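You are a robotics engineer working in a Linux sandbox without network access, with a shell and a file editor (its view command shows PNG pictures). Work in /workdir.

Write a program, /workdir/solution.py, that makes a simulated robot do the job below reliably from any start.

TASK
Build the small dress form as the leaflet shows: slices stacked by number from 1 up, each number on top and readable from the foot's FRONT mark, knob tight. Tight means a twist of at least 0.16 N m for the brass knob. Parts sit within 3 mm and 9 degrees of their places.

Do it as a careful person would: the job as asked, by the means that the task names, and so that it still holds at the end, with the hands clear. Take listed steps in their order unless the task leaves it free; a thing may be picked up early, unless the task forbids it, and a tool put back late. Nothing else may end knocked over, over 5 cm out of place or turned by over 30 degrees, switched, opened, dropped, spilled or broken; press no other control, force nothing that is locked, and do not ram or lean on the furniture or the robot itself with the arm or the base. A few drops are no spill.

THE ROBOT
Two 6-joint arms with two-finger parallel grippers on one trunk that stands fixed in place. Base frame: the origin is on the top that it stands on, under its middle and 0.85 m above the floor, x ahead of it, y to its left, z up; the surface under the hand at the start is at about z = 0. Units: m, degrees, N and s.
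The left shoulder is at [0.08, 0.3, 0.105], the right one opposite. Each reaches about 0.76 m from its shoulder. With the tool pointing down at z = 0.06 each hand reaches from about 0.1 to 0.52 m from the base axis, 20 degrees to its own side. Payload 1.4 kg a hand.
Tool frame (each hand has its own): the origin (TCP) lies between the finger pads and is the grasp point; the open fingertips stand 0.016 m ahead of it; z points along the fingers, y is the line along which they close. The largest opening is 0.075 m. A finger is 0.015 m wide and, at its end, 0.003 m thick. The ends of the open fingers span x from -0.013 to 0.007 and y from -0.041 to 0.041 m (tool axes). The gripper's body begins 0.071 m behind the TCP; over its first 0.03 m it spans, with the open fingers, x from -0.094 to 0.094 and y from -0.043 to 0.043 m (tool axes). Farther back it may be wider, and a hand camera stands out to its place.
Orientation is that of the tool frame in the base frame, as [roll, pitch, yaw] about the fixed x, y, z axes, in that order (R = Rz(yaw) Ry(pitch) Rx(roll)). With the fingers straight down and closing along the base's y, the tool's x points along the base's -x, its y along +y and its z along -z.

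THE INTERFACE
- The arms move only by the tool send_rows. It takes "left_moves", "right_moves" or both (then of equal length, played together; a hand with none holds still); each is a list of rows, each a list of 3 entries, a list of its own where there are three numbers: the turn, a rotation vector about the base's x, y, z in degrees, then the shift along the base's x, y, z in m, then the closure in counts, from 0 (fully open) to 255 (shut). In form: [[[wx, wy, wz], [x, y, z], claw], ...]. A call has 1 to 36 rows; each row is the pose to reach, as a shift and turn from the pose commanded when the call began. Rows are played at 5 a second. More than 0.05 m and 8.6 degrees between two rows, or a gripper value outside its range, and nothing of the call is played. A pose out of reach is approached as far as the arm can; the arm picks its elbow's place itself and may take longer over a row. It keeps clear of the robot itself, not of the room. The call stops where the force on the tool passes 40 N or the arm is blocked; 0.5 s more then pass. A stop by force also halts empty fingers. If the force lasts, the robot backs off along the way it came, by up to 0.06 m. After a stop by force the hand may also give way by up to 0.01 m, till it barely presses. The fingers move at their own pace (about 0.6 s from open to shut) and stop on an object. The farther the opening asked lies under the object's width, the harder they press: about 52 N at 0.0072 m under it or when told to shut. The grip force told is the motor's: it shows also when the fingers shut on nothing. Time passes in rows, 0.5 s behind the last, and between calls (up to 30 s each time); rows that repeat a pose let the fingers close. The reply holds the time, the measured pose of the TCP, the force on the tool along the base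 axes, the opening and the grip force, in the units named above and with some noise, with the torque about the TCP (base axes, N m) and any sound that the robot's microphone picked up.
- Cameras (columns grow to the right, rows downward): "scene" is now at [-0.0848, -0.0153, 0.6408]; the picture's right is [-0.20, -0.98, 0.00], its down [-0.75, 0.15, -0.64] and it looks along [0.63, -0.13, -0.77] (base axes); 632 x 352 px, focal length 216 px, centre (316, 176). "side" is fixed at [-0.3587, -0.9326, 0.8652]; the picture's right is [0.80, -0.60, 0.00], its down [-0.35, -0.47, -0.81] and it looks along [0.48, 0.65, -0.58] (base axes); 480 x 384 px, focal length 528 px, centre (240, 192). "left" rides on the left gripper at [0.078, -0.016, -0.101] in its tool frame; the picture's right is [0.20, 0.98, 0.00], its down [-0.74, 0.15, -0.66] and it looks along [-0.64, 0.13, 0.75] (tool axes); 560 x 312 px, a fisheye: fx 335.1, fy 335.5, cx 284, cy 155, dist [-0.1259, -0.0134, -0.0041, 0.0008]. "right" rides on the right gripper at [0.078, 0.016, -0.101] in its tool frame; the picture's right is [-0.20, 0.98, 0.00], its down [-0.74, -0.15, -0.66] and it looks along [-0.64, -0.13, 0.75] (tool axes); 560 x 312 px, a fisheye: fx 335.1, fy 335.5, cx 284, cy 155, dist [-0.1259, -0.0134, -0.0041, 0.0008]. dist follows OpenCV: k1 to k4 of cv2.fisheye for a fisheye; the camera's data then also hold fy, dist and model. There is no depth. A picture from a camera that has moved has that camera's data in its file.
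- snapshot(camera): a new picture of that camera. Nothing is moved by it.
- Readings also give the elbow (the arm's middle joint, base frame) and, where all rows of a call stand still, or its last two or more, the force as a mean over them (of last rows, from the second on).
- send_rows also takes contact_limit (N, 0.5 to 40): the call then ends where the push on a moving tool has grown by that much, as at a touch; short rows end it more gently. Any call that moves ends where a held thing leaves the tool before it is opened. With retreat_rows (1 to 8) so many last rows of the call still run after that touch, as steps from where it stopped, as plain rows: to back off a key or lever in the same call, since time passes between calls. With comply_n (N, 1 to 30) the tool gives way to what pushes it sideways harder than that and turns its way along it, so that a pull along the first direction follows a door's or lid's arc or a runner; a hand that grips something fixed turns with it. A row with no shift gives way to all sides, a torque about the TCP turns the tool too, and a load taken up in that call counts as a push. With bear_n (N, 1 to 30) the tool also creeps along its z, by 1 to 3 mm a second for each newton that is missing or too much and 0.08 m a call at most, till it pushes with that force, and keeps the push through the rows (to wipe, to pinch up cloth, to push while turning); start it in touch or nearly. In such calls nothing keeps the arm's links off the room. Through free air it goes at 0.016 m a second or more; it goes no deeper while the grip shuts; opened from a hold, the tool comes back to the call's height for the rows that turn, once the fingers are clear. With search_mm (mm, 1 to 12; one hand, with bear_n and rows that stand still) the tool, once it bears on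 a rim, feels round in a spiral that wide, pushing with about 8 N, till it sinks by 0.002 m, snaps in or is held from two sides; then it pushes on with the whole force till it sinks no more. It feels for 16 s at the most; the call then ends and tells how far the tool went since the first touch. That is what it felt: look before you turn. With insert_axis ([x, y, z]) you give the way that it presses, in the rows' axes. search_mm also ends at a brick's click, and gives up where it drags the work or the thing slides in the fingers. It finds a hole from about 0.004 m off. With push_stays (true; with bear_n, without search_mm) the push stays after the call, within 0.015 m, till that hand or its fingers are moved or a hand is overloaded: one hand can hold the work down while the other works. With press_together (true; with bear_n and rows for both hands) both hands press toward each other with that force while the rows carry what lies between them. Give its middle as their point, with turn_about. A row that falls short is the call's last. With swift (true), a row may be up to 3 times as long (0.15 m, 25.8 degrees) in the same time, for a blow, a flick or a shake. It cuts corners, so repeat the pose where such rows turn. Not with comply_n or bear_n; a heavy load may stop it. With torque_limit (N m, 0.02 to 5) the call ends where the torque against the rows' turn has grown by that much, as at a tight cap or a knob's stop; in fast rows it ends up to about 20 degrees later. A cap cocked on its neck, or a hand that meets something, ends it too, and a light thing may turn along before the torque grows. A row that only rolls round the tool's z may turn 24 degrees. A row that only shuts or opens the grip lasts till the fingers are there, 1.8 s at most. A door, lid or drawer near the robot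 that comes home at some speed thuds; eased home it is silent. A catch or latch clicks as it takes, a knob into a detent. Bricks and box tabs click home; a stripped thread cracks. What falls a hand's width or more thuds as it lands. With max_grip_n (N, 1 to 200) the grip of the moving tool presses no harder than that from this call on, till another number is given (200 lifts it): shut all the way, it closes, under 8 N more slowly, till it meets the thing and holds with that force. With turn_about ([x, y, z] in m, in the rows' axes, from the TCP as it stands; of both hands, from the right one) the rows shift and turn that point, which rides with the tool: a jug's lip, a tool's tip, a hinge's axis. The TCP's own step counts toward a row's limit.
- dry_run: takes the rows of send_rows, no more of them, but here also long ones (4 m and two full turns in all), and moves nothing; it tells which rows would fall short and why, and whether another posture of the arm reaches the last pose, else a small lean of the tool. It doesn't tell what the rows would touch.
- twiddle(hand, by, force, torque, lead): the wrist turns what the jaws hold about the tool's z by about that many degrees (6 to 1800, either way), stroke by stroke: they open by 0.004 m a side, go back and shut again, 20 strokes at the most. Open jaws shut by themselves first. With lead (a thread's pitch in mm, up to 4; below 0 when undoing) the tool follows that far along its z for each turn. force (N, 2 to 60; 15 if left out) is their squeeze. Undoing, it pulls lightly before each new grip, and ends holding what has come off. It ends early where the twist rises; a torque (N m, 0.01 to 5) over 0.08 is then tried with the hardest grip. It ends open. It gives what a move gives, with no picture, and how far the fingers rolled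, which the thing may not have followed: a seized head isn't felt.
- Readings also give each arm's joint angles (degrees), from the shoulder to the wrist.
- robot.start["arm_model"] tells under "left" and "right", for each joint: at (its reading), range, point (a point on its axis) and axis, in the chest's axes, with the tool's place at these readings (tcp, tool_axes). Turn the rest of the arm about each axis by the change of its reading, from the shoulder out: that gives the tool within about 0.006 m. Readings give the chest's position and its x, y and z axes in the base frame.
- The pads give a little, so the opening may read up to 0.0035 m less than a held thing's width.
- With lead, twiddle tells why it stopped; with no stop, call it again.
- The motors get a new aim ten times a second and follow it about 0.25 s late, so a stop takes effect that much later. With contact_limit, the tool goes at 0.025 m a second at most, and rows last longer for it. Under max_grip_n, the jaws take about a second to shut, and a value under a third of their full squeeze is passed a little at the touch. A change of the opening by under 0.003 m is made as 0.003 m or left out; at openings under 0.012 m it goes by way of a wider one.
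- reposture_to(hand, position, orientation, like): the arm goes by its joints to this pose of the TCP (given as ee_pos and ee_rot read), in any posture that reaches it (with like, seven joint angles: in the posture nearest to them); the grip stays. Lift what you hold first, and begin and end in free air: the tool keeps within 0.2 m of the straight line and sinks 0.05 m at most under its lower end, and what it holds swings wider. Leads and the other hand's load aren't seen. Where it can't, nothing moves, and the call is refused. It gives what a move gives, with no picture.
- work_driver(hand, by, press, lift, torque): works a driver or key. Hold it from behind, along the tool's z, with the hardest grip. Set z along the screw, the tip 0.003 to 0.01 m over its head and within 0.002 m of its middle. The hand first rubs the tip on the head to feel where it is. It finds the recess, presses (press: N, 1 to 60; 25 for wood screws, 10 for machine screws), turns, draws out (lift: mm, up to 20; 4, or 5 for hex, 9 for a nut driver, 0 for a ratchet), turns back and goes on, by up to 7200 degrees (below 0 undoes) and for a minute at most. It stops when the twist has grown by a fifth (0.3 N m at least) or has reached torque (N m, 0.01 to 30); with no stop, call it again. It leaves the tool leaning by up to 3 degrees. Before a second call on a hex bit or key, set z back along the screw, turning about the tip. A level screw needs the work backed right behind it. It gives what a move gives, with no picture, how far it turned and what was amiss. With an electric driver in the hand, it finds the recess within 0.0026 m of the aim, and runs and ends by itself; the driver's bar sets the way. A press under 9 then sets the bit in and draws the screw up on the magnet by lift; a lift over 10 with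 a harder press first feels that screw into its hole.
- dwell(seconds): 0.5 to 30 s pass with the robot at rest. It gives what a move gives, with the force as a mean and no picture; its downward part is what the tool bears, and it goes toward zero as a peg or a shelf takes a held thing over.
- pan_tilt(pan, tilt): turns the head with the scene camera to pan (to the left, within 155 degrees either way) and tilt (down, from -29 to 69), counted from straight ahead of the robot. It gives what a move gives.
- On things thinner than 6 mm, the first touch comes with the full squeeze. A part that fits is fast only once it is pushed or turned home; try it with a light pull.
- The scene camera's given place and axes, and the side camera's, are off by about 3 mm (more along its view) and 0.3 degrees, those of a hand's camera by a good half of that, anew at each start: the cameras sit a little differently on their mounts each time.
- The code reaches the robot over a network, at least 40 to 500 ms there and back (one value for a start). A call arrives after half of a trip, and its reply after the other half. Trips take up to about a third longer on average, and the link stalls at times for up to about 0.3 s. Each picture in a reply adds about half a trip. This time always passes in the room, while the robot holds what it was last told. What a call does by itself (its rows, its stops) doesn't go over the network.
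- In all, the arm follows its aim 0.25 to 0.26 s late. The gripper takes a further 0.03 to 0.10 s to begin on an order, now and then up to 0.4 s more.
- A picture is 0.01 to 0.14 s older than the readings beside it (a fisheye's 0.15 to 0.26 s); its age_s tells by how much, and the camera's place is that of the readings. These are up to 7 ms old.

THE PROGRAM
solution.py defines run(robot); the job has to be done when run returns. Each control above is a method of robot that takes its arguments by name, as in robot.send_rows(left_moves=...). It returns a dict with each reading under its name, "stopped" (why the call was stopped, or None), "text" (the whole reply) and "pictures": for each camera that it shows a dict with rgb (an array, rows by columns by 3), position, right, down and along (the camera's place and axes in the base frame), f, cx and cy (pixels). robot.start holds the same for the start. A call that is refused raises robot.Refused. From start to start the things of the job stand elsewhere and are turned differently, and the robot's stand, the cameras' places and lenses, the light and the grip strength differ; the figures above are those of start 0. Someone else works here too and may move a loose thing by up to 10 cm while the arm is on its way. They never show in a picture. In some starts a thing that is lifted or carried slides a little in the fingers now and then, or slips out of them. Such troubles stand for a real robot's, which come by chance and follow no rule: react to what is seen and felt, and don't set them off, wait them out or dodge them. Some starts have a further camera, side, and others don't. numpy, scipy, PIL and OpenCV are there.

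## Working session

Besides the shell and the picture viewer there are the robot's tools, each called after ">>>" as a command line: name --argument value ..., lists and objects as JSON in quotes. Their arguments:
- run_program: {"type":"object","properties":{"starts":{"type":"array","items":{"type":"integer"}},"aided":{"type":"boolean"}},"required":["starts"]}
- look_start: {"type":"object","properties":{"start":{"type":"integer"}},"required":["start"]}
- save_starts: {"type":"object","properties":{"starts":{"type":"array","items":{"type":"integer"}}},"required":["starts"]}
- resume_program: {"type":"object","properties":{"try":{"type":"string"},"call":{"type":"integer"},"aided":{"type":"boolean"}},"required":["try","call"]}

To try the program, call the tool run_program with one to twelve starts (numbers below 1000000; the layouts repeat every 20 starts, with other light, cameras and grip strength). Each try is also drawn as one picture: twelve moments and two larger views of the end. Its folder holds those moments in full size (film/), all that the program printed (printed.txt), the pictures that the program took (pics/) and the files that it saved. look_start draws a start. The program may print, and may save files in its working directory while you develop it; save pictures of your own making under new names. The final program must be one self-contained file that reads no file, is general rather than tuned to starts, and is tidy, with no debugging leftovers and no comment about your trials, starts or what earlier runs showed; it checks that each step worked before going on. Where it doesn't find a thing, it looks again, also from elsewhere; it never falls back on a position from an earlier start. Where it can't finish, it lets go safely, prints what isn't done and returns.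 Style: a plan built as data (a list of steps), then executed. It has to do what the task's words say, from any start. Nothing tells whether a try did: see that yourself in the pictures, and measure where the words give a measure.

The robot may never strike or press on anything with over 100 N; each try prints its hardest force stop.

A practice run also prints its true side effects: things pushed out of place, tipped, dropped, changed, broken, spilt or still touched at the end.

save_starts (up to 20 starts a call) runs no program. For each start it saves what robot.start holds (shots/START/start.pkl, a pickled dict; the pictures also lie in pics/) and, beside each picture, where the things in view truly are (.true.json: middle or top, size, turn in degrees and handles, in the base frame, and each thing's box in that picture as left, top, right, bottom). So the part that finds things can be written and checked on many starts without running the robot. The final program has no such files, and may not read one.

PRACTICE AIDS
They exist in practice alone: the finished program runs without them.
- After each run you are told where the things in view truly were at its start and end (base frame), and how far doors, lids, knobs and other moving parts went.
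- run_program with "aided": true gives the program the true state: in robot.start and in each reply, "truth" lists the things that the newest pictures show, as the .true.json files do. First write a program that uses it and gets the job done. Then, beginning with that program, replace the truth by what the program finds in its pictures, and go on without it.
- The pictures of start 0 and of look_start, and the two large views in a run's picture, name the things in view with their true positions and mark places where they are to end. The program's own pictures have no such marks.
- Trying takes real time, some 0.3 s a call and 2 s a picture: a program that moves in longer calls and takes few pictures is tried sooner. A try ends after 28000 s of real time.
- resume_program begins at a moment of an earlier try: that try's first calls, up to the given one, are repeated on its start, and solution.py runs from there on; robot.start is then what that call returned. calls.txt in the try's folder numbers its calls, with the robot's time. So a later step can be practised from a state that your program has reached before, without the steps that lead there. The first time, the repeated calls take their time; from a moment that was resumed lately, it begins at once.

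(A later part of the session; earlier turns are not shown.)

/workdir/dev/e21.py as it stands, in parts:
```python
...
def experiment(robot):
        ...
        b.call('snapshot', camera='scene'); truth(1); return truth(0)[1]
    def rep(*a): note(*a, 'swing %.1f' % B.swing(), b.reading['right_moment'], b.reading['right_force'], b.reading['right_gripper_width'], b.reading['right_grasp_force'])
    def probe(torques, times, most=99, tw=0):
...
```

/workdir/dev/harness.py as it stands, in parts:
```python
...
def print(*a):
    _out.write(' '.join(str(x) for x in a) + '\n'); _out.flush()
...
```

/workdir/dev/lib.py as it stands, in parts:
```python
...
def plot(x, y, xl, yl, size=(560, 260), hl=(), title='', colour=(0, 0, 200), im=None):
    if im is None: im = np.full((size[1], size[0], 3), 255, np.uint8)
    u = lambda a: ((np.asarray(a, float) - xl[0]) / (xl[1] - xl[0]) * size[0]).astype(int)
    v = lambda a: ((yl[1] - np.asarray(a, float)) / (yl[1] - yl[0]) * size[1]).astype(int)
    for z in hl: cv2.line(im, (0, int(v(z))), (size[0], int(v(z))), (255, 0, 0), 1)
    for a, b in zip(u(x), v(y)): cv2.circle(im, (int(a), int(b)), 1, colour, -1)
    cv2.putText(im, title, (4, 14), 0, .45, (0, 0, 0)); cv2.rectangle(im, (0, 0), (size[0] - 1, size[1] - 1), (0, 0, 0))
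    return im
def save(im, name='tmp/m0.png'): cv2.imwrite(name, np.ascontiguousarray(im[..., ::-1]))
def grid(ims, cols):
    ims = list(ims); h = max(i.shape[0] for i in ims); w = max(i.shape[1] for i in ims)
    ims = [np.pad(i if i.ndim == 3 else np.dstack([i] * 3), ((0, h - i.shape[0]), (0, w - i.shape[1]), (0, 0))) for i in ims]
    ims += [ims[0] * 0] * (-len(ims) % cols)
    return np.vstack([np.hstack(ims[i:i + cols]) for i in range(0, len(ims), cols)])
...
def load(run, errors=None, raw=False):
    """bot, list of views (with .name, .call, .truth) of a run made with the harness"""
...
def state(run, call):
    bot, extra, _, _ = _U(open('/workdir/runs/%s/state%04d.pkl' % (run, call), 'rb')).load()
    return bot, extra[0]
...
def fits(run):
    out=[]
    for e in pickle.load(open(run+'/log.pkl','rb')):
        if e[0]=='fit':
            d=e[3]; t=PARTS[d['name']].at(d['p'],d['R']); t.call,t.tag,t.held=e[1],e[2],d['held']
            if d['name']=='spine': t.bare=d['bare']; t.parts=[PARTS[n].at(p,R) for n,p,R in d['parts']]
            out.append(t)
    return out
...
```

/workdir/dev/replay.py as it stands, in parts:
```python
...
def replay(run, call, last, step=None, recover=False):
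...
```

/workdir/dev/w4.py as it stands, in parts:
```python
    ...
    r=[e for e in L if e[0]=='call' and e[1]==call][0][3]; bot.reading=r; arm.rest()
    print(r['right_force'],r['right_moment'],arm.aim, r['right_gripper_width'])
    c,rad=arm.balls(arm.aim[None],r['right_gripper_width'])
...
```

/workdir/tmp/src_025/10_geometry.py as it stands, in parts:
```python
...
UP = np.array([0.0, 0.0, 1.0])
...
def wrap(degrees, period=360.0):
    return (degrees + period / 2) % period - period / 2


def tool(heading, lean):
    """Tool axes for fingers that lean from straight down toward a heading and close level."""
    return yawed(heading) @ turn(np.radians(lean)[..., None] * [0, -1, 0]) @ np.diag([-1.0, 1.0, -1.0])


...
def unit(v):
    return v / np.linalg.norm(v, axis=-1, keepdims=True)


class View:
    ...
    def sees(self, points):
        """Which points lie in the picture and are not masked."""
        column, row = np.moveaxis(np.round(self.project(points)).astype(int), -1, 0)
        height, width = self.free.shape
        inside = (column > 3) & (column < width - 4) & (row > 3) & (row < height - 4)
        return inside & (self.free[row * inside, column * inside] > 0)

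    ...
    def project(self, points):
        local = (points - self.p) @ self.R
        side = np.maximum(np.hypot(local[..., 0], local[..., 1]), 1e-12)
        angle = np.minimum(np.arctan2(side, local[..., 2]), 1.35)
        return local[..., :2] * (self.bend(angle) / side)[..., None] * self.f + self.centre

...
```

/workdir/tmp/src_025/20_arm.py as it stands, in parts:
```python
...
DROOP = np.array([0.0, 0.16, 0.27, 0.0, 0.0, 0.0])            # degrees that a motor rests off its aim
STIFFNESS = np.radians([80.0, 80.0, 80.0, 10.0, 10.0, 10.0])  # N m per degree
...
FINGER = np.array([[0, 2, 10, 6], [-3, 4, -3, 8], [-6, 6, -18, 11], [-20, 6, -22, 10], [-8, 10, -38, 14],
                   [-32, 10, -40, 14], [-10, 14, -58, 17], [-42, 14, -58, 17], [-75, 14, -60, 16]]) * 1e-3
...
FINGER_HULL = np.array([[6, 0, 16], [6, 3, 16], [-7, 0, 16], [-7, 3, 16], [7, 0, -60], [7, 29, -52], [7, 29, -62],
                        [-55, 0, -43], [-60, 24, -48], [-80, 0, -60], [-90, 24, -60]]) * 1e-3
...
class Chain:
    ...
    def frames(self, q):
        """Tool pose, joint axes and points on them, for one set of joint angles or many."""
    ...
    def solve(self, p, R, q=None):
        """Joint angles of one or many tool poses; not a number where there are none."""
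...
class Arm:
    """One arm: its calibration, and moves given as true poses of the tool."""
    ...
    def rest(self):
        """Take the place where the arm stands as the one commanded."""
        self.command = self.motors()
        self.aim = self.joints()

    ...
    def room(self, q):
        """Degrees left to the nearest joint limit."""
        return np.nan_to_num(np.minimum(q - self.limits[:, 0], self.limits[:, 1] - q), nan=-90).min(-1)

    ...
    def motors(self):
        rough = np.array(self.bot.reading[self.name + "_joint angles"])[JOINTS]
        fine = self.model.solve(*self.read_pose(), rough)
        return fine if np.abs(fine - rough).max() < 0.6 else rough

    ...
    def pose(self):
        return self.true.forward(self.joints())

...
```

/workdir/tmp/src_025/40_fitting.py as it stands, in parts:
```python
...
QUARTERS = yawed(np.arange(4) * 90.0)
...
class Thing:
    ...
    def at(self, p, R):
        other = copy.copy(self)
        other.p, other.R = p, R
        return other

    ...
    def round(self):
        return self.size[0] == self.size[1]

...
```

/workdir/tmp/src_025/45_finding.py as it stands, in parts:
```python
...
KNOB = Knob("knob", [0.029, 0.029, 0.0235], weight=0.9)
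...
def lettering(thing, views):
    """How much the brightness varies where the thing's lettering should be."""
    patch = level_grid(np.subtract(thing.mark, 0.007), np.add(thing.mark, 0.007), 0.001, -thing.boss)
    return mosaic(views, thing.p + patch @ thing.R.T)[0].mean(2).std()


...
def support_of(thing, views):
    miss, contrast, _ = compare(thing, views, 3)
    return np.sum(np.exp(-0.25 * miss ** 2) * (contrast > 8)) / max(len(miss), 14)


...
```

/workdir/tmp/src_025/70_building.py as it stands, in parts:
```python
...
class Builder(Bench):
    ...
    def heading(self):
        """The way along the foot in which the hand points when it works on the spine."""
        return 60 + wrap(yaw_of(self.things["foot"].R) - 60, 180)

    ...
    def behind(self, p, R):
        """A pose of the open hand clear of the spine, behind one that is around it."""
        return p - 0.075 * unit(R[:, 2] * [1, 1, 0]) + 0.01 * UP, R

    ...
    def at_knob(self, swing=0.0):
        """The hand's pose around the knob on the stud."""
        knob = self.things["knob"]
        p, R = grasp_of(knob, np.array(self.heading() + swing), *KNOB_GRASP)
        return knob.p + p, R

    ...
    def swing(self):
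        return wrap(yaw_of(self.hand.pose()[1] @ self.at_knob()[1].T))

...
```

```bash
cd /workdir; ls runs/025_start120 | grep -v state | tr '\n' ' '; cat > dev/x2.py <<'E'
from replay import *
import lib
run,cp,a,last=sys.argv[1],int(sys.argv[2]),int(sys.argv[3]),int(sys.argv[4])
bot,B,go=replay(run,cp,last); arm=bot.right
_send=Arm.send
def send(s,commands,**k):
    want=np.array(commands[-1]); r=_send(s,commands,**k)
    if s is arm and bot.robot.n>=a:
        q=s.motors(); p,_,axes,points=s.model.frames(q); J=np.c_[np.cross(axes,p-points),axes]
        d=(want if r else s.command)-q+DROOP; w=-np.linalg.solve(J,STIFFNESS*d)
        print(bot.robot.n,len(commands),r,'d',want-q,'model',w,'read',bot.reading['right_force'],bot.reading['right_moment'],'swing %.1f'%B.swing(),'trim',s.trim)
    return r
Arm.send=send
go()
E
Q=1 SRC=tmp/src_025 python dev/x2.py 025_start120 1108 1268 1283 | cut -c1-260;  Q=1 SRC=tmp/src_025 python dev/x2.py 025_start122 $(ls runs/025_start122/state* | tail -4 | head -1 | sed 's/.*state0*//;s/.pkl//') 1316 1325 | cut -c1-260
```

```text
calls.txt film film.png log.pkl out.txt pics printed.txt solution.py 1268 29 True d [ 0.48  0.87 -1.36  1.38  0.98  0.86] model [  0.91 -13.21 -13.82   3.05  -2.55   2.61] read [1.4, -2.6, -1.3] [-0.02, 0.0, 0.09] swing -79.8 trim [-0.34  0.05 -0.11  0.21 -0.39 -0.3 ]
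1269 3 True d [-0.37 -0.92  0.44 -0.66 -0.89 -0.84] model [-0.73  9.26  9.06 -2.07  1.63 -1.83] read [0.1, 2.8, 2.0] [-0.05, -0.02, -0.05] swing -79.9 trim [-0.34  0.05 -0.11  0.21 -0.39 -0.3 ]
1270 3 True d [-0.36 -0.9   0.42 -0.65 -0.89 -0.83] model [-0.74  9.    8.79 -2.01  1.58 -1.78] read [-0.7, 2.6, 2.3] [-0.04, 0.02, -0.07] swing -79.9 trim [-0.34  0.05 -0.11  0.21 -0.39 -0.3 ]
1271 31 True d [-0.23  0.17 -0.63  0.54 -0.37 -0.31] model [-4.48 -0.05 -4.51  0.95 -0.9  -0.89] read [-1.2, 0.5, -1.0] [-0.03, -0.02, -0.02] swing -0.1 trim [-0.34  0.05 -0.11  0.21 -0.39 -0.3 ]
1272 4 True d [-0.31  0.19 -0.64  0.59 -0.42 -0.4 ] model [-4.9   0.29 -4.65  0.94 -0.97 -0.96] read [-0.3, -0.1, 0.3] [0.05, -0.04, 0.02] swing -0.0 trim [-0.34  0.05 -0.11  0.21 -0.39 -0.3 ]
1273 29 True d [ 0.27  0.59 -0.81  0.77  0.66  0.65] model [ 0.52 -8.   -7.6   1.8  -1.44  1.59] read [1.3, -3.1, -0.3] [-0.03, -0.03, 0.05] swing -79.9 trim [-0.34  0.05 -0.11  0.21 -0.39 -0.3 ]
1274 3 True d [-0.35 -0.13 -1.13  0.99 -0.91 -0.82] model [-2.69 -4.11 -8.72  1.22 -1.99  0.71] read [-1.1, -0.6, -0.3] [0.04, -0.14, -0.08] swing -80.0 trim [-0.34  0.05 -0.11  0.21 -0.39 -0.3 ]
1275 3 True d [-0.38 -0.12 -1.15  1.02 -1.05 -0.91] model [-2.95 -4.15 -8.97  1.24 -2.09  0.7 ] read [-1.5, -1.2, -2.0] [0.04, -0.04, -0.03] swing -80.1 trim [-0.34  0.05 -0.11  0.21 -0.39 -0.3 ]
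1276 32 True d [-0.16  0.13 -0.61  0.23 -0.23 -0.13] model [-3.81 -0.43 -3.98  0.85 -0.76 -0.71] read [-0.7, -0.3, -2.0] [0.0, -0.03, -0.03] swing 0.1 trim [-0.34  0.05 -0.11  0.21 -0.39 -0.3 ]
1277 4 True d [-0.09  0.07 -0.51  0.13 -0.17 -0.1 ] model [-2.75 -0.44 -2.86  0.62 -0.54 -0.51] read [-1.1, -0.8, 1.0] [0.03, -0.07, 0.03] swing 0.0 trim [-0.34  0.05 -0.11  0.21 -0.39 -0.3 ]
1278 29 False d [24.68  7.21 -9.58 11.53 69.18 67.27] model [ 0.42  0.12  1.85 -0.3   0.16  0.08] read [-2.1, -0.4, -0.4] [0.03, -0.01, -0.04] swing -12.0 trim [-0.34  0.05 -0.11  0.21 -0.39 -0.3 ]
1280 14 True d [ 0.1  -0.45 -0.06 -0.12  1.98  1.29] model [ 3.42 -0.44  2.54 -0.38  0.73  0.89] read [-0.8, 0.4, 0.0] [0.06, -0.08, 0.1] swing -11.8 trim [-0.34  0.05 -0.11  0.21 -0.39 -0.3 ]
1282 3 True d [-0.16  0.3  -0.76  0.39  0.18  0.4 ] model [-4.55 -1.63 -5.49  1.3  -1.07 -0.61] read [-2.8, -0.9, 0.4] [-0.07, -0.07, -0.09] swing -10.5 trim [-0.34  0.05 -0.11  0.21 -0.39 -0.3 ]
1283 3 True d [-0.18  0.2  -0.39  0.25  0.18  0.45] model [-2.49 -0.64 -2.04  0.52 -0.55 -0.27] read [-3.3, -1.1, -3.9] [0.0, -0.03, -0.07] swing -10.4 trim [-0.34  0.05 -0.11  0.21 -0.39 -0.3 ]
1316 31 True d [ 0.08 -0.21 -0.05  0.17 -0.11 -0.06] model [ 1.51  0.32  1.92 -0.39  0.27  0.23] read [-1.9, 0.1, -1.7] [-0.01, -0.01, 0.03] swing 0.1 trim [-0.02 -0.38  0.68 -0.19 -0.3  -0.2 ]
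1317 4 True d [ 0.05 -0.18 -0.06  0.16 -0.13 -0.08] model [ 1.26  0.35  1.79 -0.36  0.23  0.19] read [-1.7, -0.7, -0.3] [0.03, -0.13, 0.03] swing 0.1 trim [-0.02 -0.38  0.68 -0.19 -0.3  -0.2 ]
1318 29 False d [ 22.02  10.19 -12.71  15.99  60.28  58.24] model [ 0.29  0.11  1.79 -0.29  0.16  0.05] read [-0.1, 0.2, -0.3] [0.01, -0.01, 0.02] swing -21.2 trim [-0.02 -0.38  0.68 -0.19 -0.3  -0.2 ]
1320 14 True d [-0.12 -0.21 -0.02  0.18  1.33  0.91] model [ 1.31  0.4   1.94 -0.35  0.34  0.44] read [1.3, 1.4, 1.6] [-0.01, 0.0, 0.1] swing -21.3 trim [-0.02 -0.38  0.68 -0.19 -0.3  -0.2 ]
1321 14 True d [-0.25 -0.22 -0.01  0.21  1.15  0.84] model [ 0.83  1.09  2.05 -0.47  0.27  0.33] read [0.5, -0.2, -0.3] [-0.03, 0.03, 0.12] swing -21.5 trim [-0.02 -0.38  0.68 -0.19 -0.3  -0.2 ]
1322 14 True d [-0.14 -0.37  0.15  0.16  1.3   0.89] model [ 2.42  1.35  3.66 -0.8   0.65  0.55] read [1.8, 1.1, 1.5] [-0.02, 0.04, 0.1] swing -21.7 trim [-0.02 -0.38  0.68 -0.19 -0.3  -0.2 ]
1323 14 True d [-0.2  -0.39  0.15  0.13  1.47  0.95] model [ 2.39  1.55  3.77 -0.85  0.66  0.57] read [0.9, -0.1, 1.1] [0.0, -0.03, 0.13] swing -21.6 trim [-0.02 -0.38  0.68 -0.19 -0.3  -0.2 ]
1325 3 True d [-0.06 -0.97  0.99 -0.82 -0.71  0.18] model [ 7.    5.48 12.37 -3.19  2.    0.75] read [1.7, 1.4, 1.9] [-0.16, 0.0, -0.01] swing -21.4 trim [-0.02 -0.38  0.68 -0.19 -0.3  -0.2 ]
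```

```bash
cd /workdir; cat > dev/x3.py <<'E'
from replay import *
import lib
run,cp,last=sys.argv[1],int(sys.argv[2]),int(sys.argv[3])
bot,B,go=replay(run,cp,last); D=[]
_send=Arm.send
def send(s,commands,**k):
    r=_send(s,commands,**k)
    if r:
        q=s.motors(); p,_,axes,points=s.model.frames(q); J=np.c_[np.cross(axes,p-points),axes]
        D.append(np.r_[s.command-q,-J@np.r_[bot.reading[s.name+'_force'],bot.reading[s.name+'_moment']]])
    return r
Arm.send=send
go(); D=np.array(D); print(len(D))
save(grid([plot(D[:,i],D[:,6+i],(-2.5,2.5),np.array([-1,1])*(2.5 if i<3 else .8),hl=[0],title='J%d'%(i+1)) for i in range(6)],3))
for i in range(6): print(i,np.polyfit(D[:,i],D[:,6+i],1)*1,np.corrcoef(D[:,i],D[:,6+i])[0,1])
E
Q=1 SRC=tmp/src_025 python dev/x3.py 025_start120 $(ls runs/025_start120/state* | sed -n 17p | sed 's/.*state0*//;s/.pkl//') 1283
```

```text
313
0 [0.7 0.1] 0.5439380351104741
1 [0.17 0.04] 0.26184012829345693
2 [0.67 0.26] 0.7107606605273427
3 [-0.15  0.  ] -0.2936333914953368
4 [-0.04 -0.03] -0.1817117610212951
5 [0.08 0.02] 0.6295488222730454
```

View /workdir/tmp/m0.png

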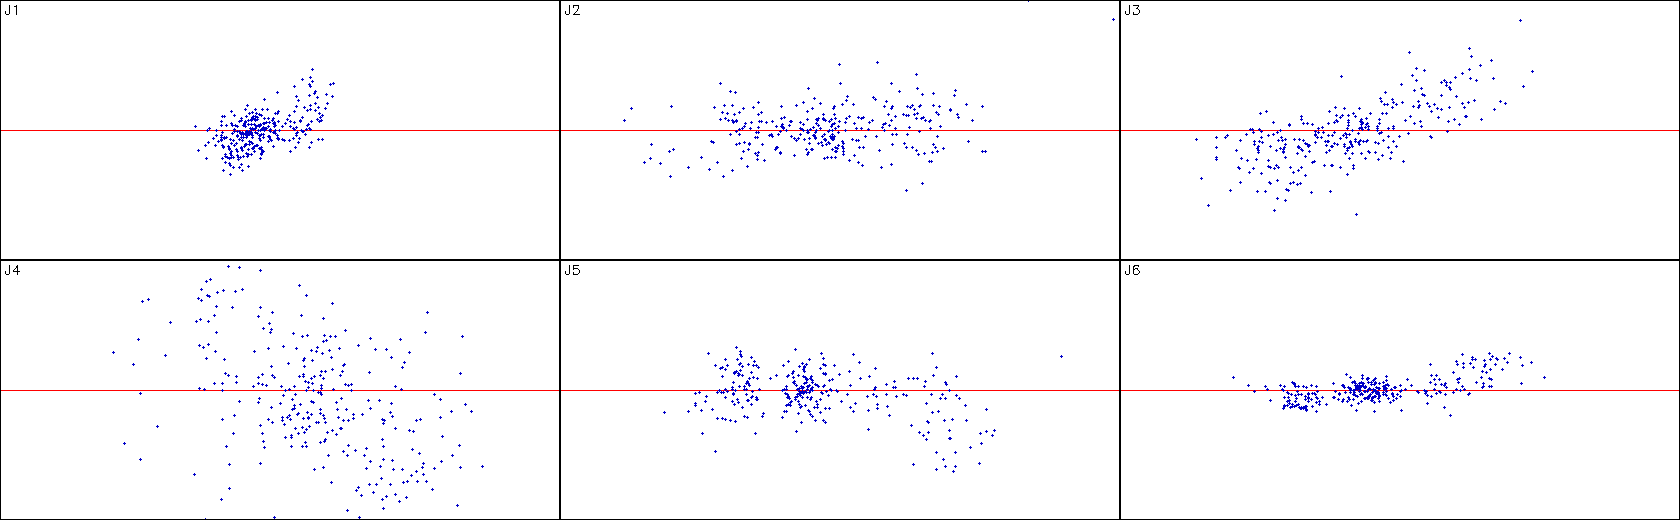

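```bash
cd /workdir; cat > dev/x4.py <<'E'
# true offsets (mm) of the stacked parts from the foot at the end of chosen steps
from lib import *
for run in sys.argv[1:]:
    txt=open('runs/%s/out.txt'%run).read().split('\n'); L=pickle.load(open('runs/%s/log.pkl'%run,'rb')); TR=[(e[1],e[3]['truth']) for e in L if e[0]=='call' and 'truth' in e[3]]
    cps=[(txt[i+1][:26],int(l.split()[-1])) for i,l in enumerate(txt) if l.startswith('== checkpoint') and txt[i+1][:7] in('STEP 21','STEP 22','STEP 23')]+[('end',TR[-1][0])]
    for tag,c in cps:
        T=[t for n,t in TR if n<=c+1][-1]; f=T[0]
        print(run[-3:],tag[:8],c,'foot',f['centre'][:2],f['yaw'],' '.join('%d,%d'%tuple(np.round((np.array(t['centre'])-f['centre'])[:2]*1e3)) for t in T[1:]),'| yaw',[int(wrap(t['yaw']-f['yaw'],90)) for t in T[1::4]])
E
SRC=tmp/src_025 python dev/x4.py 025_start{120,122,127,134,138}; python - <<'E'
import pickle
L=pickle.load(open('/workdir/runs/025_start134/log.pkl','rb')); T=[e[3]['truth'] for e in L if e[0]=='call' and 'truth' in e[3]][-1]; print(T[1]); print(T[12])
E
```

```text
120 STEP 21  1082 foot [0.285, -0.02] -90.0 0,3 0,1 0,1 1,1 2,2 2,2 1,2 0,3 0,3 -1,3 -2,3 -4,4 -2,4 0,4 1,4 | yaw [0, 0, 0, 0]
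120 STEP 22  1108 foot [0.285, -0.02] -90.0 0,2 0,1 0,1 1,1 2,2 2,2 1,2 0,2 0,3 -1,3 -2,3 -4,3 -2,4 0,4 1,4 | yaw [0, 0, 0, 0]
120 STEP 23  1285 foot [0.285, -0.02] -90.0 0,0 0,0 0,0 1,0 2,0 2,0 1,0 0,0 0,0 -1,0 -2,0 -4,0 -2,0 0,0 1,0 | yaw [-2, -3, -3, -3]
120 STEP 23  1359 foot [0.285, -0.02] -90.0 1,0 1,0 1,0 2,0 3,0 3,0 2,0 1,0 1,0 0,0 -1,0 -3,0 -1,0 1,0 2,0 | yaw [0, 0, 0, 0]
120 STEP 23  1382 foot [0.285, -0.02] -90.0 3,0 1,0 2,0 3,0 4,0 4,0 3,0 2,0 3,0 2,0 1,0 0,0 2,0 4,0 5,0 | yaw [0, 0, 0, 0]
120 STEP 23  1418 foot [0.286, -0.02] -90.0 2,4 0,1 1,2 2,2 3,2 4,3 3,3 2,4 2,4 2,4 1,5 -1,5 1,5 4,6 5,6 | yaw [0, 0, 0, 0]
120 end 1440 foot [0.286, -0.02] -90.0 0,1 0,1 0,1 1,1 2,1 2,1 1,1 0,1 0,1 -1,1 -2,1 -4,2 -2,2 0,2 1,2 | yaw [0, 0, 0, 0]
122 STEP 21  1120 foot [0.285, -0.02] -90.0 0,3 0,1 0,1 1,1 2,2 2,2 1,2 0,2 0,3 -1,3 -2,3 -4,4 -2,4 0,4 1,4 | yaw [0, 0, 0, 0]
122 STEP 22  1147 foot [0.285, -0.02] -90.0 0,3 0,1 0,1 1,1 2,2 2,2 1,2 0,2 0,3 -1,3 -2,3 -4,3 -2,4 0,4 1,4 | yaw [0, 0, 0, 0]
122 STEP 23  1328 foot [0.285, -0.02] -90.0 0,0 0,0 0,0 1,0 2,0 2,0 1,0 0,0 0,0 -1,0 -2,0 -4,1 -2,0 0,0 1,0 | yaw [-3, -2, -2, -2]
122 end 1375 foot [0.285, -0.02] -90.0 1,0 0,0 1,0 2,0 3,0 3,0 2,0 1,0 1,0 0,0 -1,0 -3,0 -1,0 1,0 2,0 | yaw [-1, -2, -2, -2]
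127 STEP 21  1624 foot [0.272, -0.024] -88.0 -1,3 0,1 0,2 0,2 1,2 1,2 0,3 -1,3 -1,3 -2,3 -4,3 -6,4 -4,4 -2,4 -1,5 | yaw [0, 0, 0, -1]
127 STEP 22  1656 foot [0.272, -0.024] -88.0 -1,3 0,1 0,2 0,2 1,2 1,2 0,3 -1,3 -1,3 -2,3 -4,3 -6,4 -4,4 -2,4 -1,4 | yaw [0, 0, 0, 0]
127 STEP 23  1842 foot [0.272, -0.024] -89.0 1,0 1,0 1,0 2,0 3,0 3,0 2,0 1,0 1,0 0,0 -1,0 -3,0 -1,0 1,0 2,0 | yaw [-2, -1, -2, -2]
127 STEP 23  1916 foot [0.272, -0.024] -89.0 1,0 1,0 1,0 2,0 3,0 3,0 2,0 1,0 1,0 1,0 0,0 -2,0 0,0 2,0 3,0 | yaw [0, 1, 0, -1]
127 end 1930 foot [0.272, -0.024] -89.0 1,0 1,0 1,0 2,0 3,0 3,0 2,0 1,0 1,0 1,0 0,0 -2,0 0,0 2,0 3,0 | yaw [0, 1, 0, -1]
134 STEP 21  1138 foot [0.285, -0.02] -90.0 0,3 0,1 0,1 1,1 2,2 2,2 1,2 0,2 0,3 -1,3 -2,3 -4,3 -2,4 0,4 1,4 | yaw [0, 0, 0, 0]
134 STEP 22  1165 foot [0.285, -0.02] -90.0 0,3 0,1 0,1 1,1 2,1 2,2 1,2 0,2 0,3 -1,3 -2,3 -4,3 -2,4 0,4 1,4 | yaw [0, 0, 0, 0]
134 STEP 23  1339 foot [0.285, -0.02] -90.0 0,0 0,0 0,0 1,0 2,0 2,0 1,0 0,0 0,0 -1,0 -2,0 -4,0 -2,0 0,0 1,0 | yaw [-1, -2, -2, -2]
134 end 1401 foot [0.285, -0.02] -90.0 0,0 0,0 0,0 1,0 2,0 2,0 1,0 0,0 0,0 -1,0 -2,-1 -4,0 -2,0 0,-1 1,-1 | yaw [0, -1, -1, -1]
138 STEP 21  1063 foot [0.285, -0.02] -90.0 -1,3 -1,1 -1,1 0,1 1,1 1,2 0,2 -1,2 -1,3 -2,3 -3,3 -5,3 -3,4 -2,4 -1,4 | yaw [0, 0, 0, 0]
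138 STEP 22  1110 foot [0.285, -0.02] -90.0 -1,3 0,1 0,1 0,1 1,2 1,2 0,2 -1,2 -1,3 -2,3 -3,3 -5,3 -3,4 -1,4 -1,4 | yaw [0, 0, 0, 0]
138 STEP 23  1280 foot [0.285, -0.02] -90.0 0,0 0,0 0,0 1,0 2,0 2,0 1,0 0,0 0,0 -1,0 -2,0 -4,0 -2,0 0,0 1,0 | yaw [0, -1, -1, -2]
138 STEP 23  1350 foot [0.285, -0.02] -90.0 1,0 1,0 1,0 2,0 3,0 3,0 2,0 1,0 1,0 0,0 -1,0 -3,0 -1,0 1,0 2,0 | yaw [0, 0, 0, 0]
138 STEP 23  1428 foot [0.285, -0.02] -90.0 1,0 1,0 1,0 2,0 3,0 3,0 2,0 1,0 1,0 0,0 -1,0 -3,0 -1,0 1,0 2,0 | yaw [0, 0, 0, 0]
138 STEP 23  1445 foot [0.285, -0.02] -90.0 0,1 0,0 0,0 1,0 2,1 2,1 1,1 0,1 0,1 -1,1 -2,1 -4,1 -2,1 0,1 1,1 | yaw [-1, -1, -1, -1]
138 end 1468 foot [0.285, -0.02] -90.0 0,1 0,1 0,1 1,1 2,1 2,1 1,1 0,1 0,1 -1,1 -2,1 -4,1 -2,1 0,1 1,1 | yaw [0, 0, 0, 0]
{'name': 'square spine', 'centre': [0.285, -0.02, 0.142], 'size': [0.012, 0.012, 0.267], 'yaw': 0.0, 'tilt': 0, 'foot_top_z': [0.008, 0.276]}
{'name': 'plywood slice', 'centre': [0.281, -0.02, 0.176], 'size': [0.078, 0.058, 0.012], 'yaw': -91.0, 'tilt': 0, 'foot_top_z': [0.17, 0.182]}
```

```bash
cd /workdir; cat > dev/x5.py <<'E'
from lib import *
run='025_start134'; L=pickle.load(open('runs/%s/log.pkl'%run,'rb')); cps=sorted(glob.glob('runs/'+run+'/state*.pkl')); bot,B=state(run,int(cps[2][-8:-4]))
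b,V=load('runs/'+run); C={e[1]:e[3] for e in L if e[0]=='call'}; arm=bot.right; ims=[]
for v in [v for v in V if v.name=='left' and v.call>200]:
    r=[C[k] for k in range(v.call-3,v.call) if 'right_ee_pos' in C[k]][-1]; bot.reading=r; arm.rest(); p,R=arm.pose()
    if p[2]>.25 and v.sees(p[None])[0]:
        w=r['right_gripper_width']; im=cv2.resize(v.rgb,None,fx=3,fy=3,interpolation=cv2.INTER_CUBIC); s=np.sign((v.p-p)@R[:,1])
        for sg in (s,):
            for u in v.project(p+((FINGER_HULL+[0,w/2,0])*[1,sg,1])@R.T)*3+1: cv2.circle(im,tuple(u.astype(int).tolist()),4,(255,0,0),-1)
            for f in FINGER:
                c=p+R@((f[:3]+[0,w/2,0])*[1,sg,1]); u=v.project(c[None])[0]*3+1; cv2.circle(im,tuple(u.astype(int).tolist()),int(3*335*f[3]/np.linalg.norm(c-v.p)),(0,255,0),1)
        ims.append(im[::-1,::-1][:800,600:1680]); print(v.call,unit(v.p-p)@R)
        if len(ims)==1: break
v=[v for v in V if v.name=='left'][0]
save(grid(ims,1))
E
SRC=tmp/src_025 python dev/x5.py
```

```text
251 [-0.29  0.89  0.36]
```

View /workdir/tmp/m0.png

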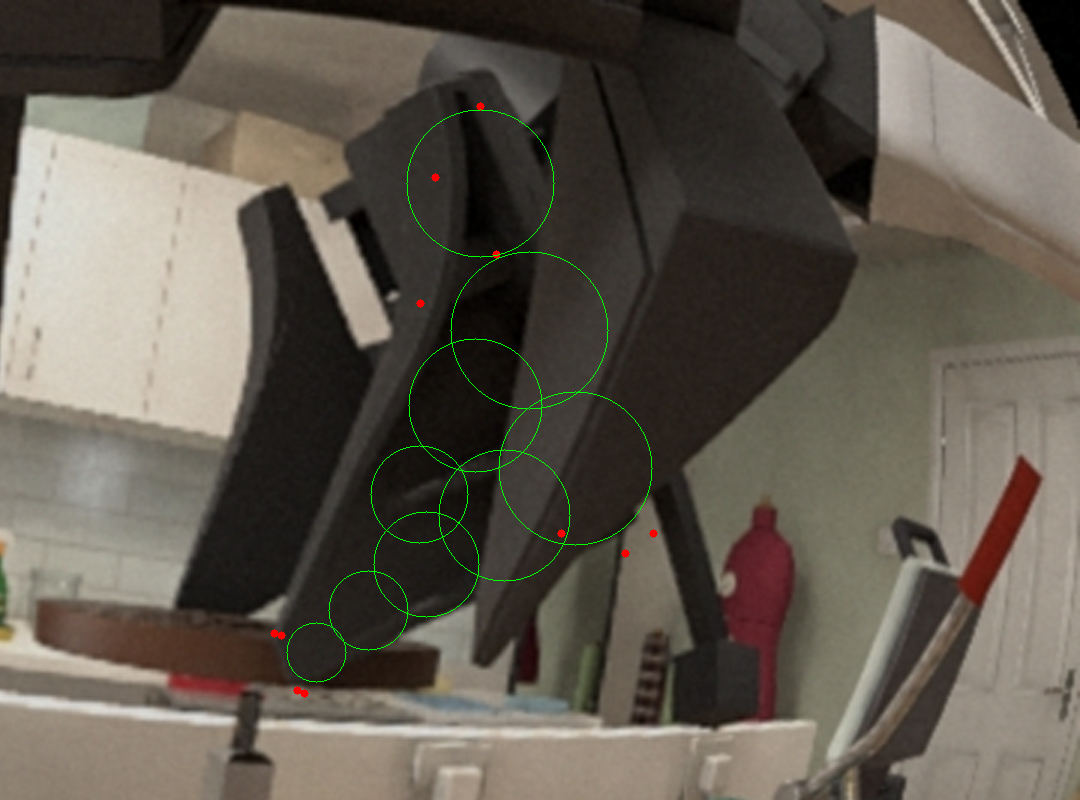

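```bash
cd /workdir; nproc; cat > dev/x6.py <<'E'
from lib import *
from multiprocessing import Pool
def one(run):
    b,V=load(run); out=[]
    for t in fits(run):
        if t.tag=='relook' and t.mark:
            v=[v for v in V if v.call<=t.call][-1]
            if support_of(t,[v])>.55: out.append((run[-3:],t.call,t.name,sorted([lettering(w,[v]) for w in (t,t.at(t.p,t.R@QUARTERS[2]))])))
    return out
R=sum(Pool(4).map(one,sorted(glob.glob('runs/025*'))),[])
dn=[r for r in R if r[0]=='126' and r[1]>930]; up=[r for r in R if r not in dn and r[2]!='foot']
print(len(up),len(dn)); print('down',np.percentile([r[3] for r in dn],[0,50,100],axis=0).T.round(3).tolist()); print('up',np.percentile([r[3] for r in up],[0,1,50,99,100],axis=0).T.round(3).tolist())
print(sorted(up,key=lambda r:r[3][1])[:6]); print(sorted(up,key=lambda r:r[3][1]/r[3][0])[:6]); print([np.round(r[3],2).tolist() for r in R if r[2]=='foot'])
E
SRC=tmp/src_025 python dev/x6.py; grep -h "relook knob" runs/02[45]*/out.txt | awk '{printf "%.1f\n",$4-0.05}' | sort | uniq -c | tr '\n' ';'; grep -h "relook" runs/02[45]*/out.txt | grep -v knob | grep " 0\.[0-6][0-9] \[" | cut -c1-110
```

```text
2
305 30
down [[0.018, 0.034, 0.066], [0.052, 0.071, 0.09]]
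up [[0.004, 0.007, 0.026, 0.06, 0.08], [0.073, 0.132, 0.305, 0.478, 0.558]]
[('137', 907, 'slice 10', [np.float32(0.044947322), np.float32(0.072734006)]), ('137', 322, 'slice 1', [np.float32(0.016080847), np.float32(0.12701645)]), ('121', 292, 'slice 1', [np.float32(0.01807134), np.float32(0.12945133)]), ('126', 289, 'slice 1', [np.float32(0.026928956), np.float32(0.1315252)]), ('134', 275, 'slice 1', [np.float32(0.019458221), np.float32(0.13186811)]), ('138', 295, 'slice 1', [np.float32(0.034607813), np.float32(0.1364275)])]
[('137', 907, 'slice 10', [np.float32(0.044947322), np.float32(0.072734006)]), ('135', 448, 'slice 3', [np.float32(0.08004371), np.float32(0.24370575)]), ('121', 425, 'slice 3', [np.float32(0.06904958), np.float32(0.23020434)]), ('120', 311, 'slice 1', [np.float32(0.04056861), np.float32(0.13911673)]), ('127', 779, 'slice 1', [np.float32(0.04104161), np.float32(0.14426492)]), ('120', 431, 'slice 3', [np.float32(0.06880243), np.float32(0.25436044)])]
[[0.029999999329447746, 0.46000000834465027], [0.029999999329447746, 0.4399999976158142], [0.029999999329447746, 0.5099999904632568], [0.029999999329447746, 0.4399999976158142], [0.029999999329447746, 0.47999998927116394], [0.029999999329447746, 0.46000000834465027], [0.03999999910593033, 0.4699999988079071], [0.029999999329447746, 0.5099999904632568], [0.029999999329447746, 0.4699999988079071], [0.029999999329447746, 0.5099999904632568], [0.019999999552965164, 0.5199999809265137], [0.029999999329447746, 0.41999998688697815]]
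      1 0.2;      1 0.3;      1 0.4;      1 0.5;     14 0.6;    127 0.7;    179 0.8;     20 0.9;#651 relook slice 7 0.05 [299.36 393.41  24.12] -94.5 by [0.39 4.79 1.62]
#362 relook slice 2 0.11 [ 223.23 -405.1    17.23] -101.0 by [ 2.93 10.48 -1.99]
#1130 relook neck 0.37 [144.34  28.96  40.62] -82.7 by [-4.34  0.43 -4.16]
#942 relook slice 13 0.42 [151.36  24.44  36.54] -85.9 by [-0.67 -0.29  1.54]
#239 relook column 0.20 [ 449.06 -448.42   32.81] 25.3 by [ 1.48 -1.54 -1.52]
#765 relook slice 9 0.17 [ 225.75 -224.58   15.38] -98.1 by [ 0.12  0.62 -3.82]
#224 relook column 0.35 [ 346.55 -454.17   38.46] 113.2 by [ 1.02 -0.78  2.56]
#887 relook slice 10 0.35 [168.31  88.81  42.97] -99.1 by [ 0.6  11.79  6.69]
#924 relook slice 10 0.45 [149.33  30.37  38.07] -94.2 by [0.91 2.44 0.67]
```

```bash
cd /workdir; cat > dev/x7.py <<'E'
from lib import *
for run in ('025_start125','025_start135','025_start120','025_start127'):
    cps=sorted(glob.glob('runs/'+run+'/state*.pkl')); bot,B=state(run,int(cps[21][-8:-4])); arm=B.hand
    B.things['knob']=KNOB.at(B.stacked[-1].p+(KNOB.size[2]+.004)*UP,np.eye(3)); print(run,B.heading(),B.things['knob'].p,len(B.stacked))
    for sw in (4,0,-10,-20,-40,-60,-80,-90):
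        p,R=B.at_knob(float(sw)); out=[arm.room(arm.true.solve(p,R))]
        for up,dl in ((.01,0),(0,0),(.01,8)):
            out.append(arm.room(arm.true.solve(p-.075*unit(R[:,2]*[1,1,0])+up*UP,tool(np.array(B.heading()+sw),np.array(52.+dl)))))
        print(sw,np.array(out),arm.true.solve(*B.behind(p,R)))
E
SRC=tmp/src_025 python dev/x7.py
```

```text
Traceback (most recent call last):
  File "/workdir/dev/x7.py", line 3, in <module>
    cps=sorted(glob.glob('runs/'+run+'/state*.pkl')); bot,B=state(run,int(cps[21][-8:-4])); arm=B.hand
                                                                          ~~~^^^^
IndexError: list index out of range
```

```bash
cd /workdir; sed -i 's/bot,B=state(run,int(cps\[21\]\[-8:-4\]))/bot,B=[s for s in (state(run,int(c[-8:-4])) for c in cps) if len(s[1].stacked)==17][0]/' dev/x7.py; SRC=tmp/src_025 python dev/x7.py; grep -l "#1130 relook neck 0.37\|#942 relook slice 13 0.42" runs/02*/out.txt; grep -h -B7 -A7 "#1130 relook neck 0.37" runs/02*/out.txt | cut -c1-130;  grep -h -B7 -A5 "#942 relook slice 13 0.42" runs/02*/out.txt | cut -c1-130
```

```text
025_start125 88.3656614413091 [ 0.27 -0.04  0.29] 17
4 [12.17 -6.11 -3.49 -1.49] [ 18.32  -0.58  72.85  94.11  41.55 -66.8 ]
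0 [16.31 -0.54  1.96  5.61] [ 19.23  -4.79  77.47  88.54  43.38 -59.9 ]
-10 [24.37 11.09 13.38 19.96] [ 22.89 -13.97  86.76  76.91  50.28 -43.39]
-20 [29.59 19.15 21.3  29.09] [ 28.88 -20.99  93.09  68.85  60.65 -28.36]
-40 [33.34 25.19 27.21 35.2 ] [ 47.6  -27.08  97.85  62.81  89.97  -1.71]
-60 [29.38 19.17 21.29 28.96] [ 66.55 -21.21  92.88  68.83 119.51  24.8 ]
-80 [16.12 -0.18  2.27  5.93] [ 76.55  -5.2   77.16  88.18 137.11  55.79]
-90 [  4.97 -14.64 -11.85 -12.33] [ 78.47   5.8   64.5  102.64 140.93  72.71]
025_start135 95.8826930821935 [ 0.27 -0.03  0.29] 17
4 [  8.35 -12.02  -9.21  -9.93] [ 19.29   5.36  66.12 100.02  39.36 -74.68]
0 [13.2  -5.92 -3.26 -2.15] [ 19.84   0.77  71.42  93.92  40.5  -67.71]
-10 [22.96  7.44  9.83 14.84] [ 22.44  -9.45  82.3   80.56  45.54 -50.52]
-20 [29.62 17.48 19.7  26.86] [ 27.18 -17.71  90.13  70.52  54.03 -34.52]
-40 [35.57 27.06 29.08 37.03] [ 44.17 -26.84  97.55  60.94  81.    -6.54]
-60 [33.65 24.19 26.25 34.04] [ 64.91 -24.05  95.15  63.81 112.48  19.81]
-80 [23.14  8.29 10.63 15.71] [ 77.59 -10.3   82.48  79.71 133.68  49.76]
-90 [13.68 -4.66 -2.07 -0.59] [ 80.43  -0.26  71.73  92.66 139.06  66.51]
025_start120 89.72587348836521 [ 0.28 -0.02  0.29] 17
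4 [15.83 -1.31  1.36  4.48] [ 21.51   1.64  70.82  89.31  42.01 -64.6 ]
0 [19.95  4.3   6.85 11.51] [ 22.48  -2.57  75.62  83.7   44.02 -57.8 ]
-10 [27.93 15.78 18.11 25.36] [ 26.24 -11.61  85.12  72.22  51.31 -41.71]
-20 [33.04 23.52 25.71 33.93] [ 32.19 -18.38  91.45  64.48  61.88 -27.18]
-40 [36.58 29.06 31.13 39.4 ] [ 50.1  -23.97  96.    58.94  90.73  -1.43]
-60 [32.35 22.8  24.98 32.99] [ 67.91 -17.95  90.64  65.2  119.38  24.35]
-80 [18.61  3.06  5.59  9.82] [ 77.47  -1.8   73.97  84.94 136.8   54.76]
-90 [  7.02 -12.06  -9.1   -9.  ] [ 79.37   9.6   60.12 100.06 140.71  71.54]
025_start127 91.45156980387242 [ 0.27 -0.02  0.29] 17
4 [23.72  5.19  7.73 10.09] [ 23.9   -4.72  76.29  82.81  42.32 -61.78]
0 [27.41 10.39 12.83 16.73] [ 25.05  -8.72  80.38  77.61  44.45 -54.83]
-10 [34.48 21.13 23.37 29.92] [ 29.53 -17.39  88.55  66.87  52.32 -38.23]
-20 [38.87 28.32 30.42 38.02] [ 36.74 -23.78  93.91  59.68  63.95 -23.06]
-40 [41.24 32.51 34.5  42.28] [ 58.18 -27.99  96.95  55.49  95.77   4.42]
-60 [35.8  23.76 25.91 32.79] [ 77.24 -19.82  90.17  64.24 124.62  32.73]
-80 [20.45  1.52  4.09  5.3 ] [ 85.75  -1.98  72.5   86.48 139.33  65.55]
-90 [  8.16 -13.64 -10.6  -13.61] [ 86.99   9.66  58.83 101.64 141.72  82.51]
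runs/024_start118/out.txt
runs/025_start121/out.txt
#1110 carry neck right merit -1.7 heading -57 lean 46 roll 0 to yaw -88
#1114 relook neck 0.98 [ 335.55 -450.07   24.63] 154.5 by [ 0.3  -0.29 -0.59]
#1117 at neck [-0.14  2.26  3.1 ]
#1118 grip neck 0.0249 [-2.72 -1.13  7.49]
#1122 gauge neck 0.82 [-0.93 -0.02 -2.21] [-0.03  6.98 -0.01]
#1124    lower -4.0 behind 5.2 [0.4 1.8]
#1126 put neck [0.4  1.78 1.13]
#1130 relook neck 0.37 [144.34  28.96  40.62] -82.7 by [-4.34  0.43 -4.16]
#1145 found {'knob': 0.62}
#1159 found {'neck': 0.81, 'knob': 0.64}
#1164 relook neck 0.96 [144.55  27.    42.69] 1.0 by [ 0.4  -1.66 -0.19]
#1167 at neck [0.4  1.92 3.05]
#1168 grip neck 0.0246 [-0.47  0.72  5.57]
#1171 gauge neck 0.94 [ 0.75  0.07 -3.32] [ 0.58 -2.53 -0.47]
#1175 miss [0.57 0.95 0.  ] top [0.07 3.52] ['0.94 0.84', '0.84 0.75'] [array([-0.  , -0.31,  0.55]), array([0.29, 1.3 , 1.58])]
   !! note 935 the left forearm leant on something, up to 11 N : 
#935    lower -4.0 behind 27.6 [-0.03 -5.97]
   !! note 936 the left forearm leant on something, up to 10 N : 
   !! note 937 the left forearm leant on something, up to 5 N : 
#937 put slice 13 [ 0.08 -6.46 23.6 ]
   !! note 938 the left forearm leant on something, up to 5 N : 
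   !! note 939 the left forearm leant on something, up to 6 N : 
#942 relook slice 13 0.42 [151.36  24.44  36.54] -85.9 by [-0.67 -0.29  1.54]
#958 found {'knob': 0.67}
#972 found {'knob': 0.59}
   !! stop 981 stopped in row 27 (right hand): the arm was blocked (forearm on something outside); the commanded pose is now the m
   !! note 981 the right forearm leant on something, up to 22 N : 
   !! note 981 stops so far : 1
```

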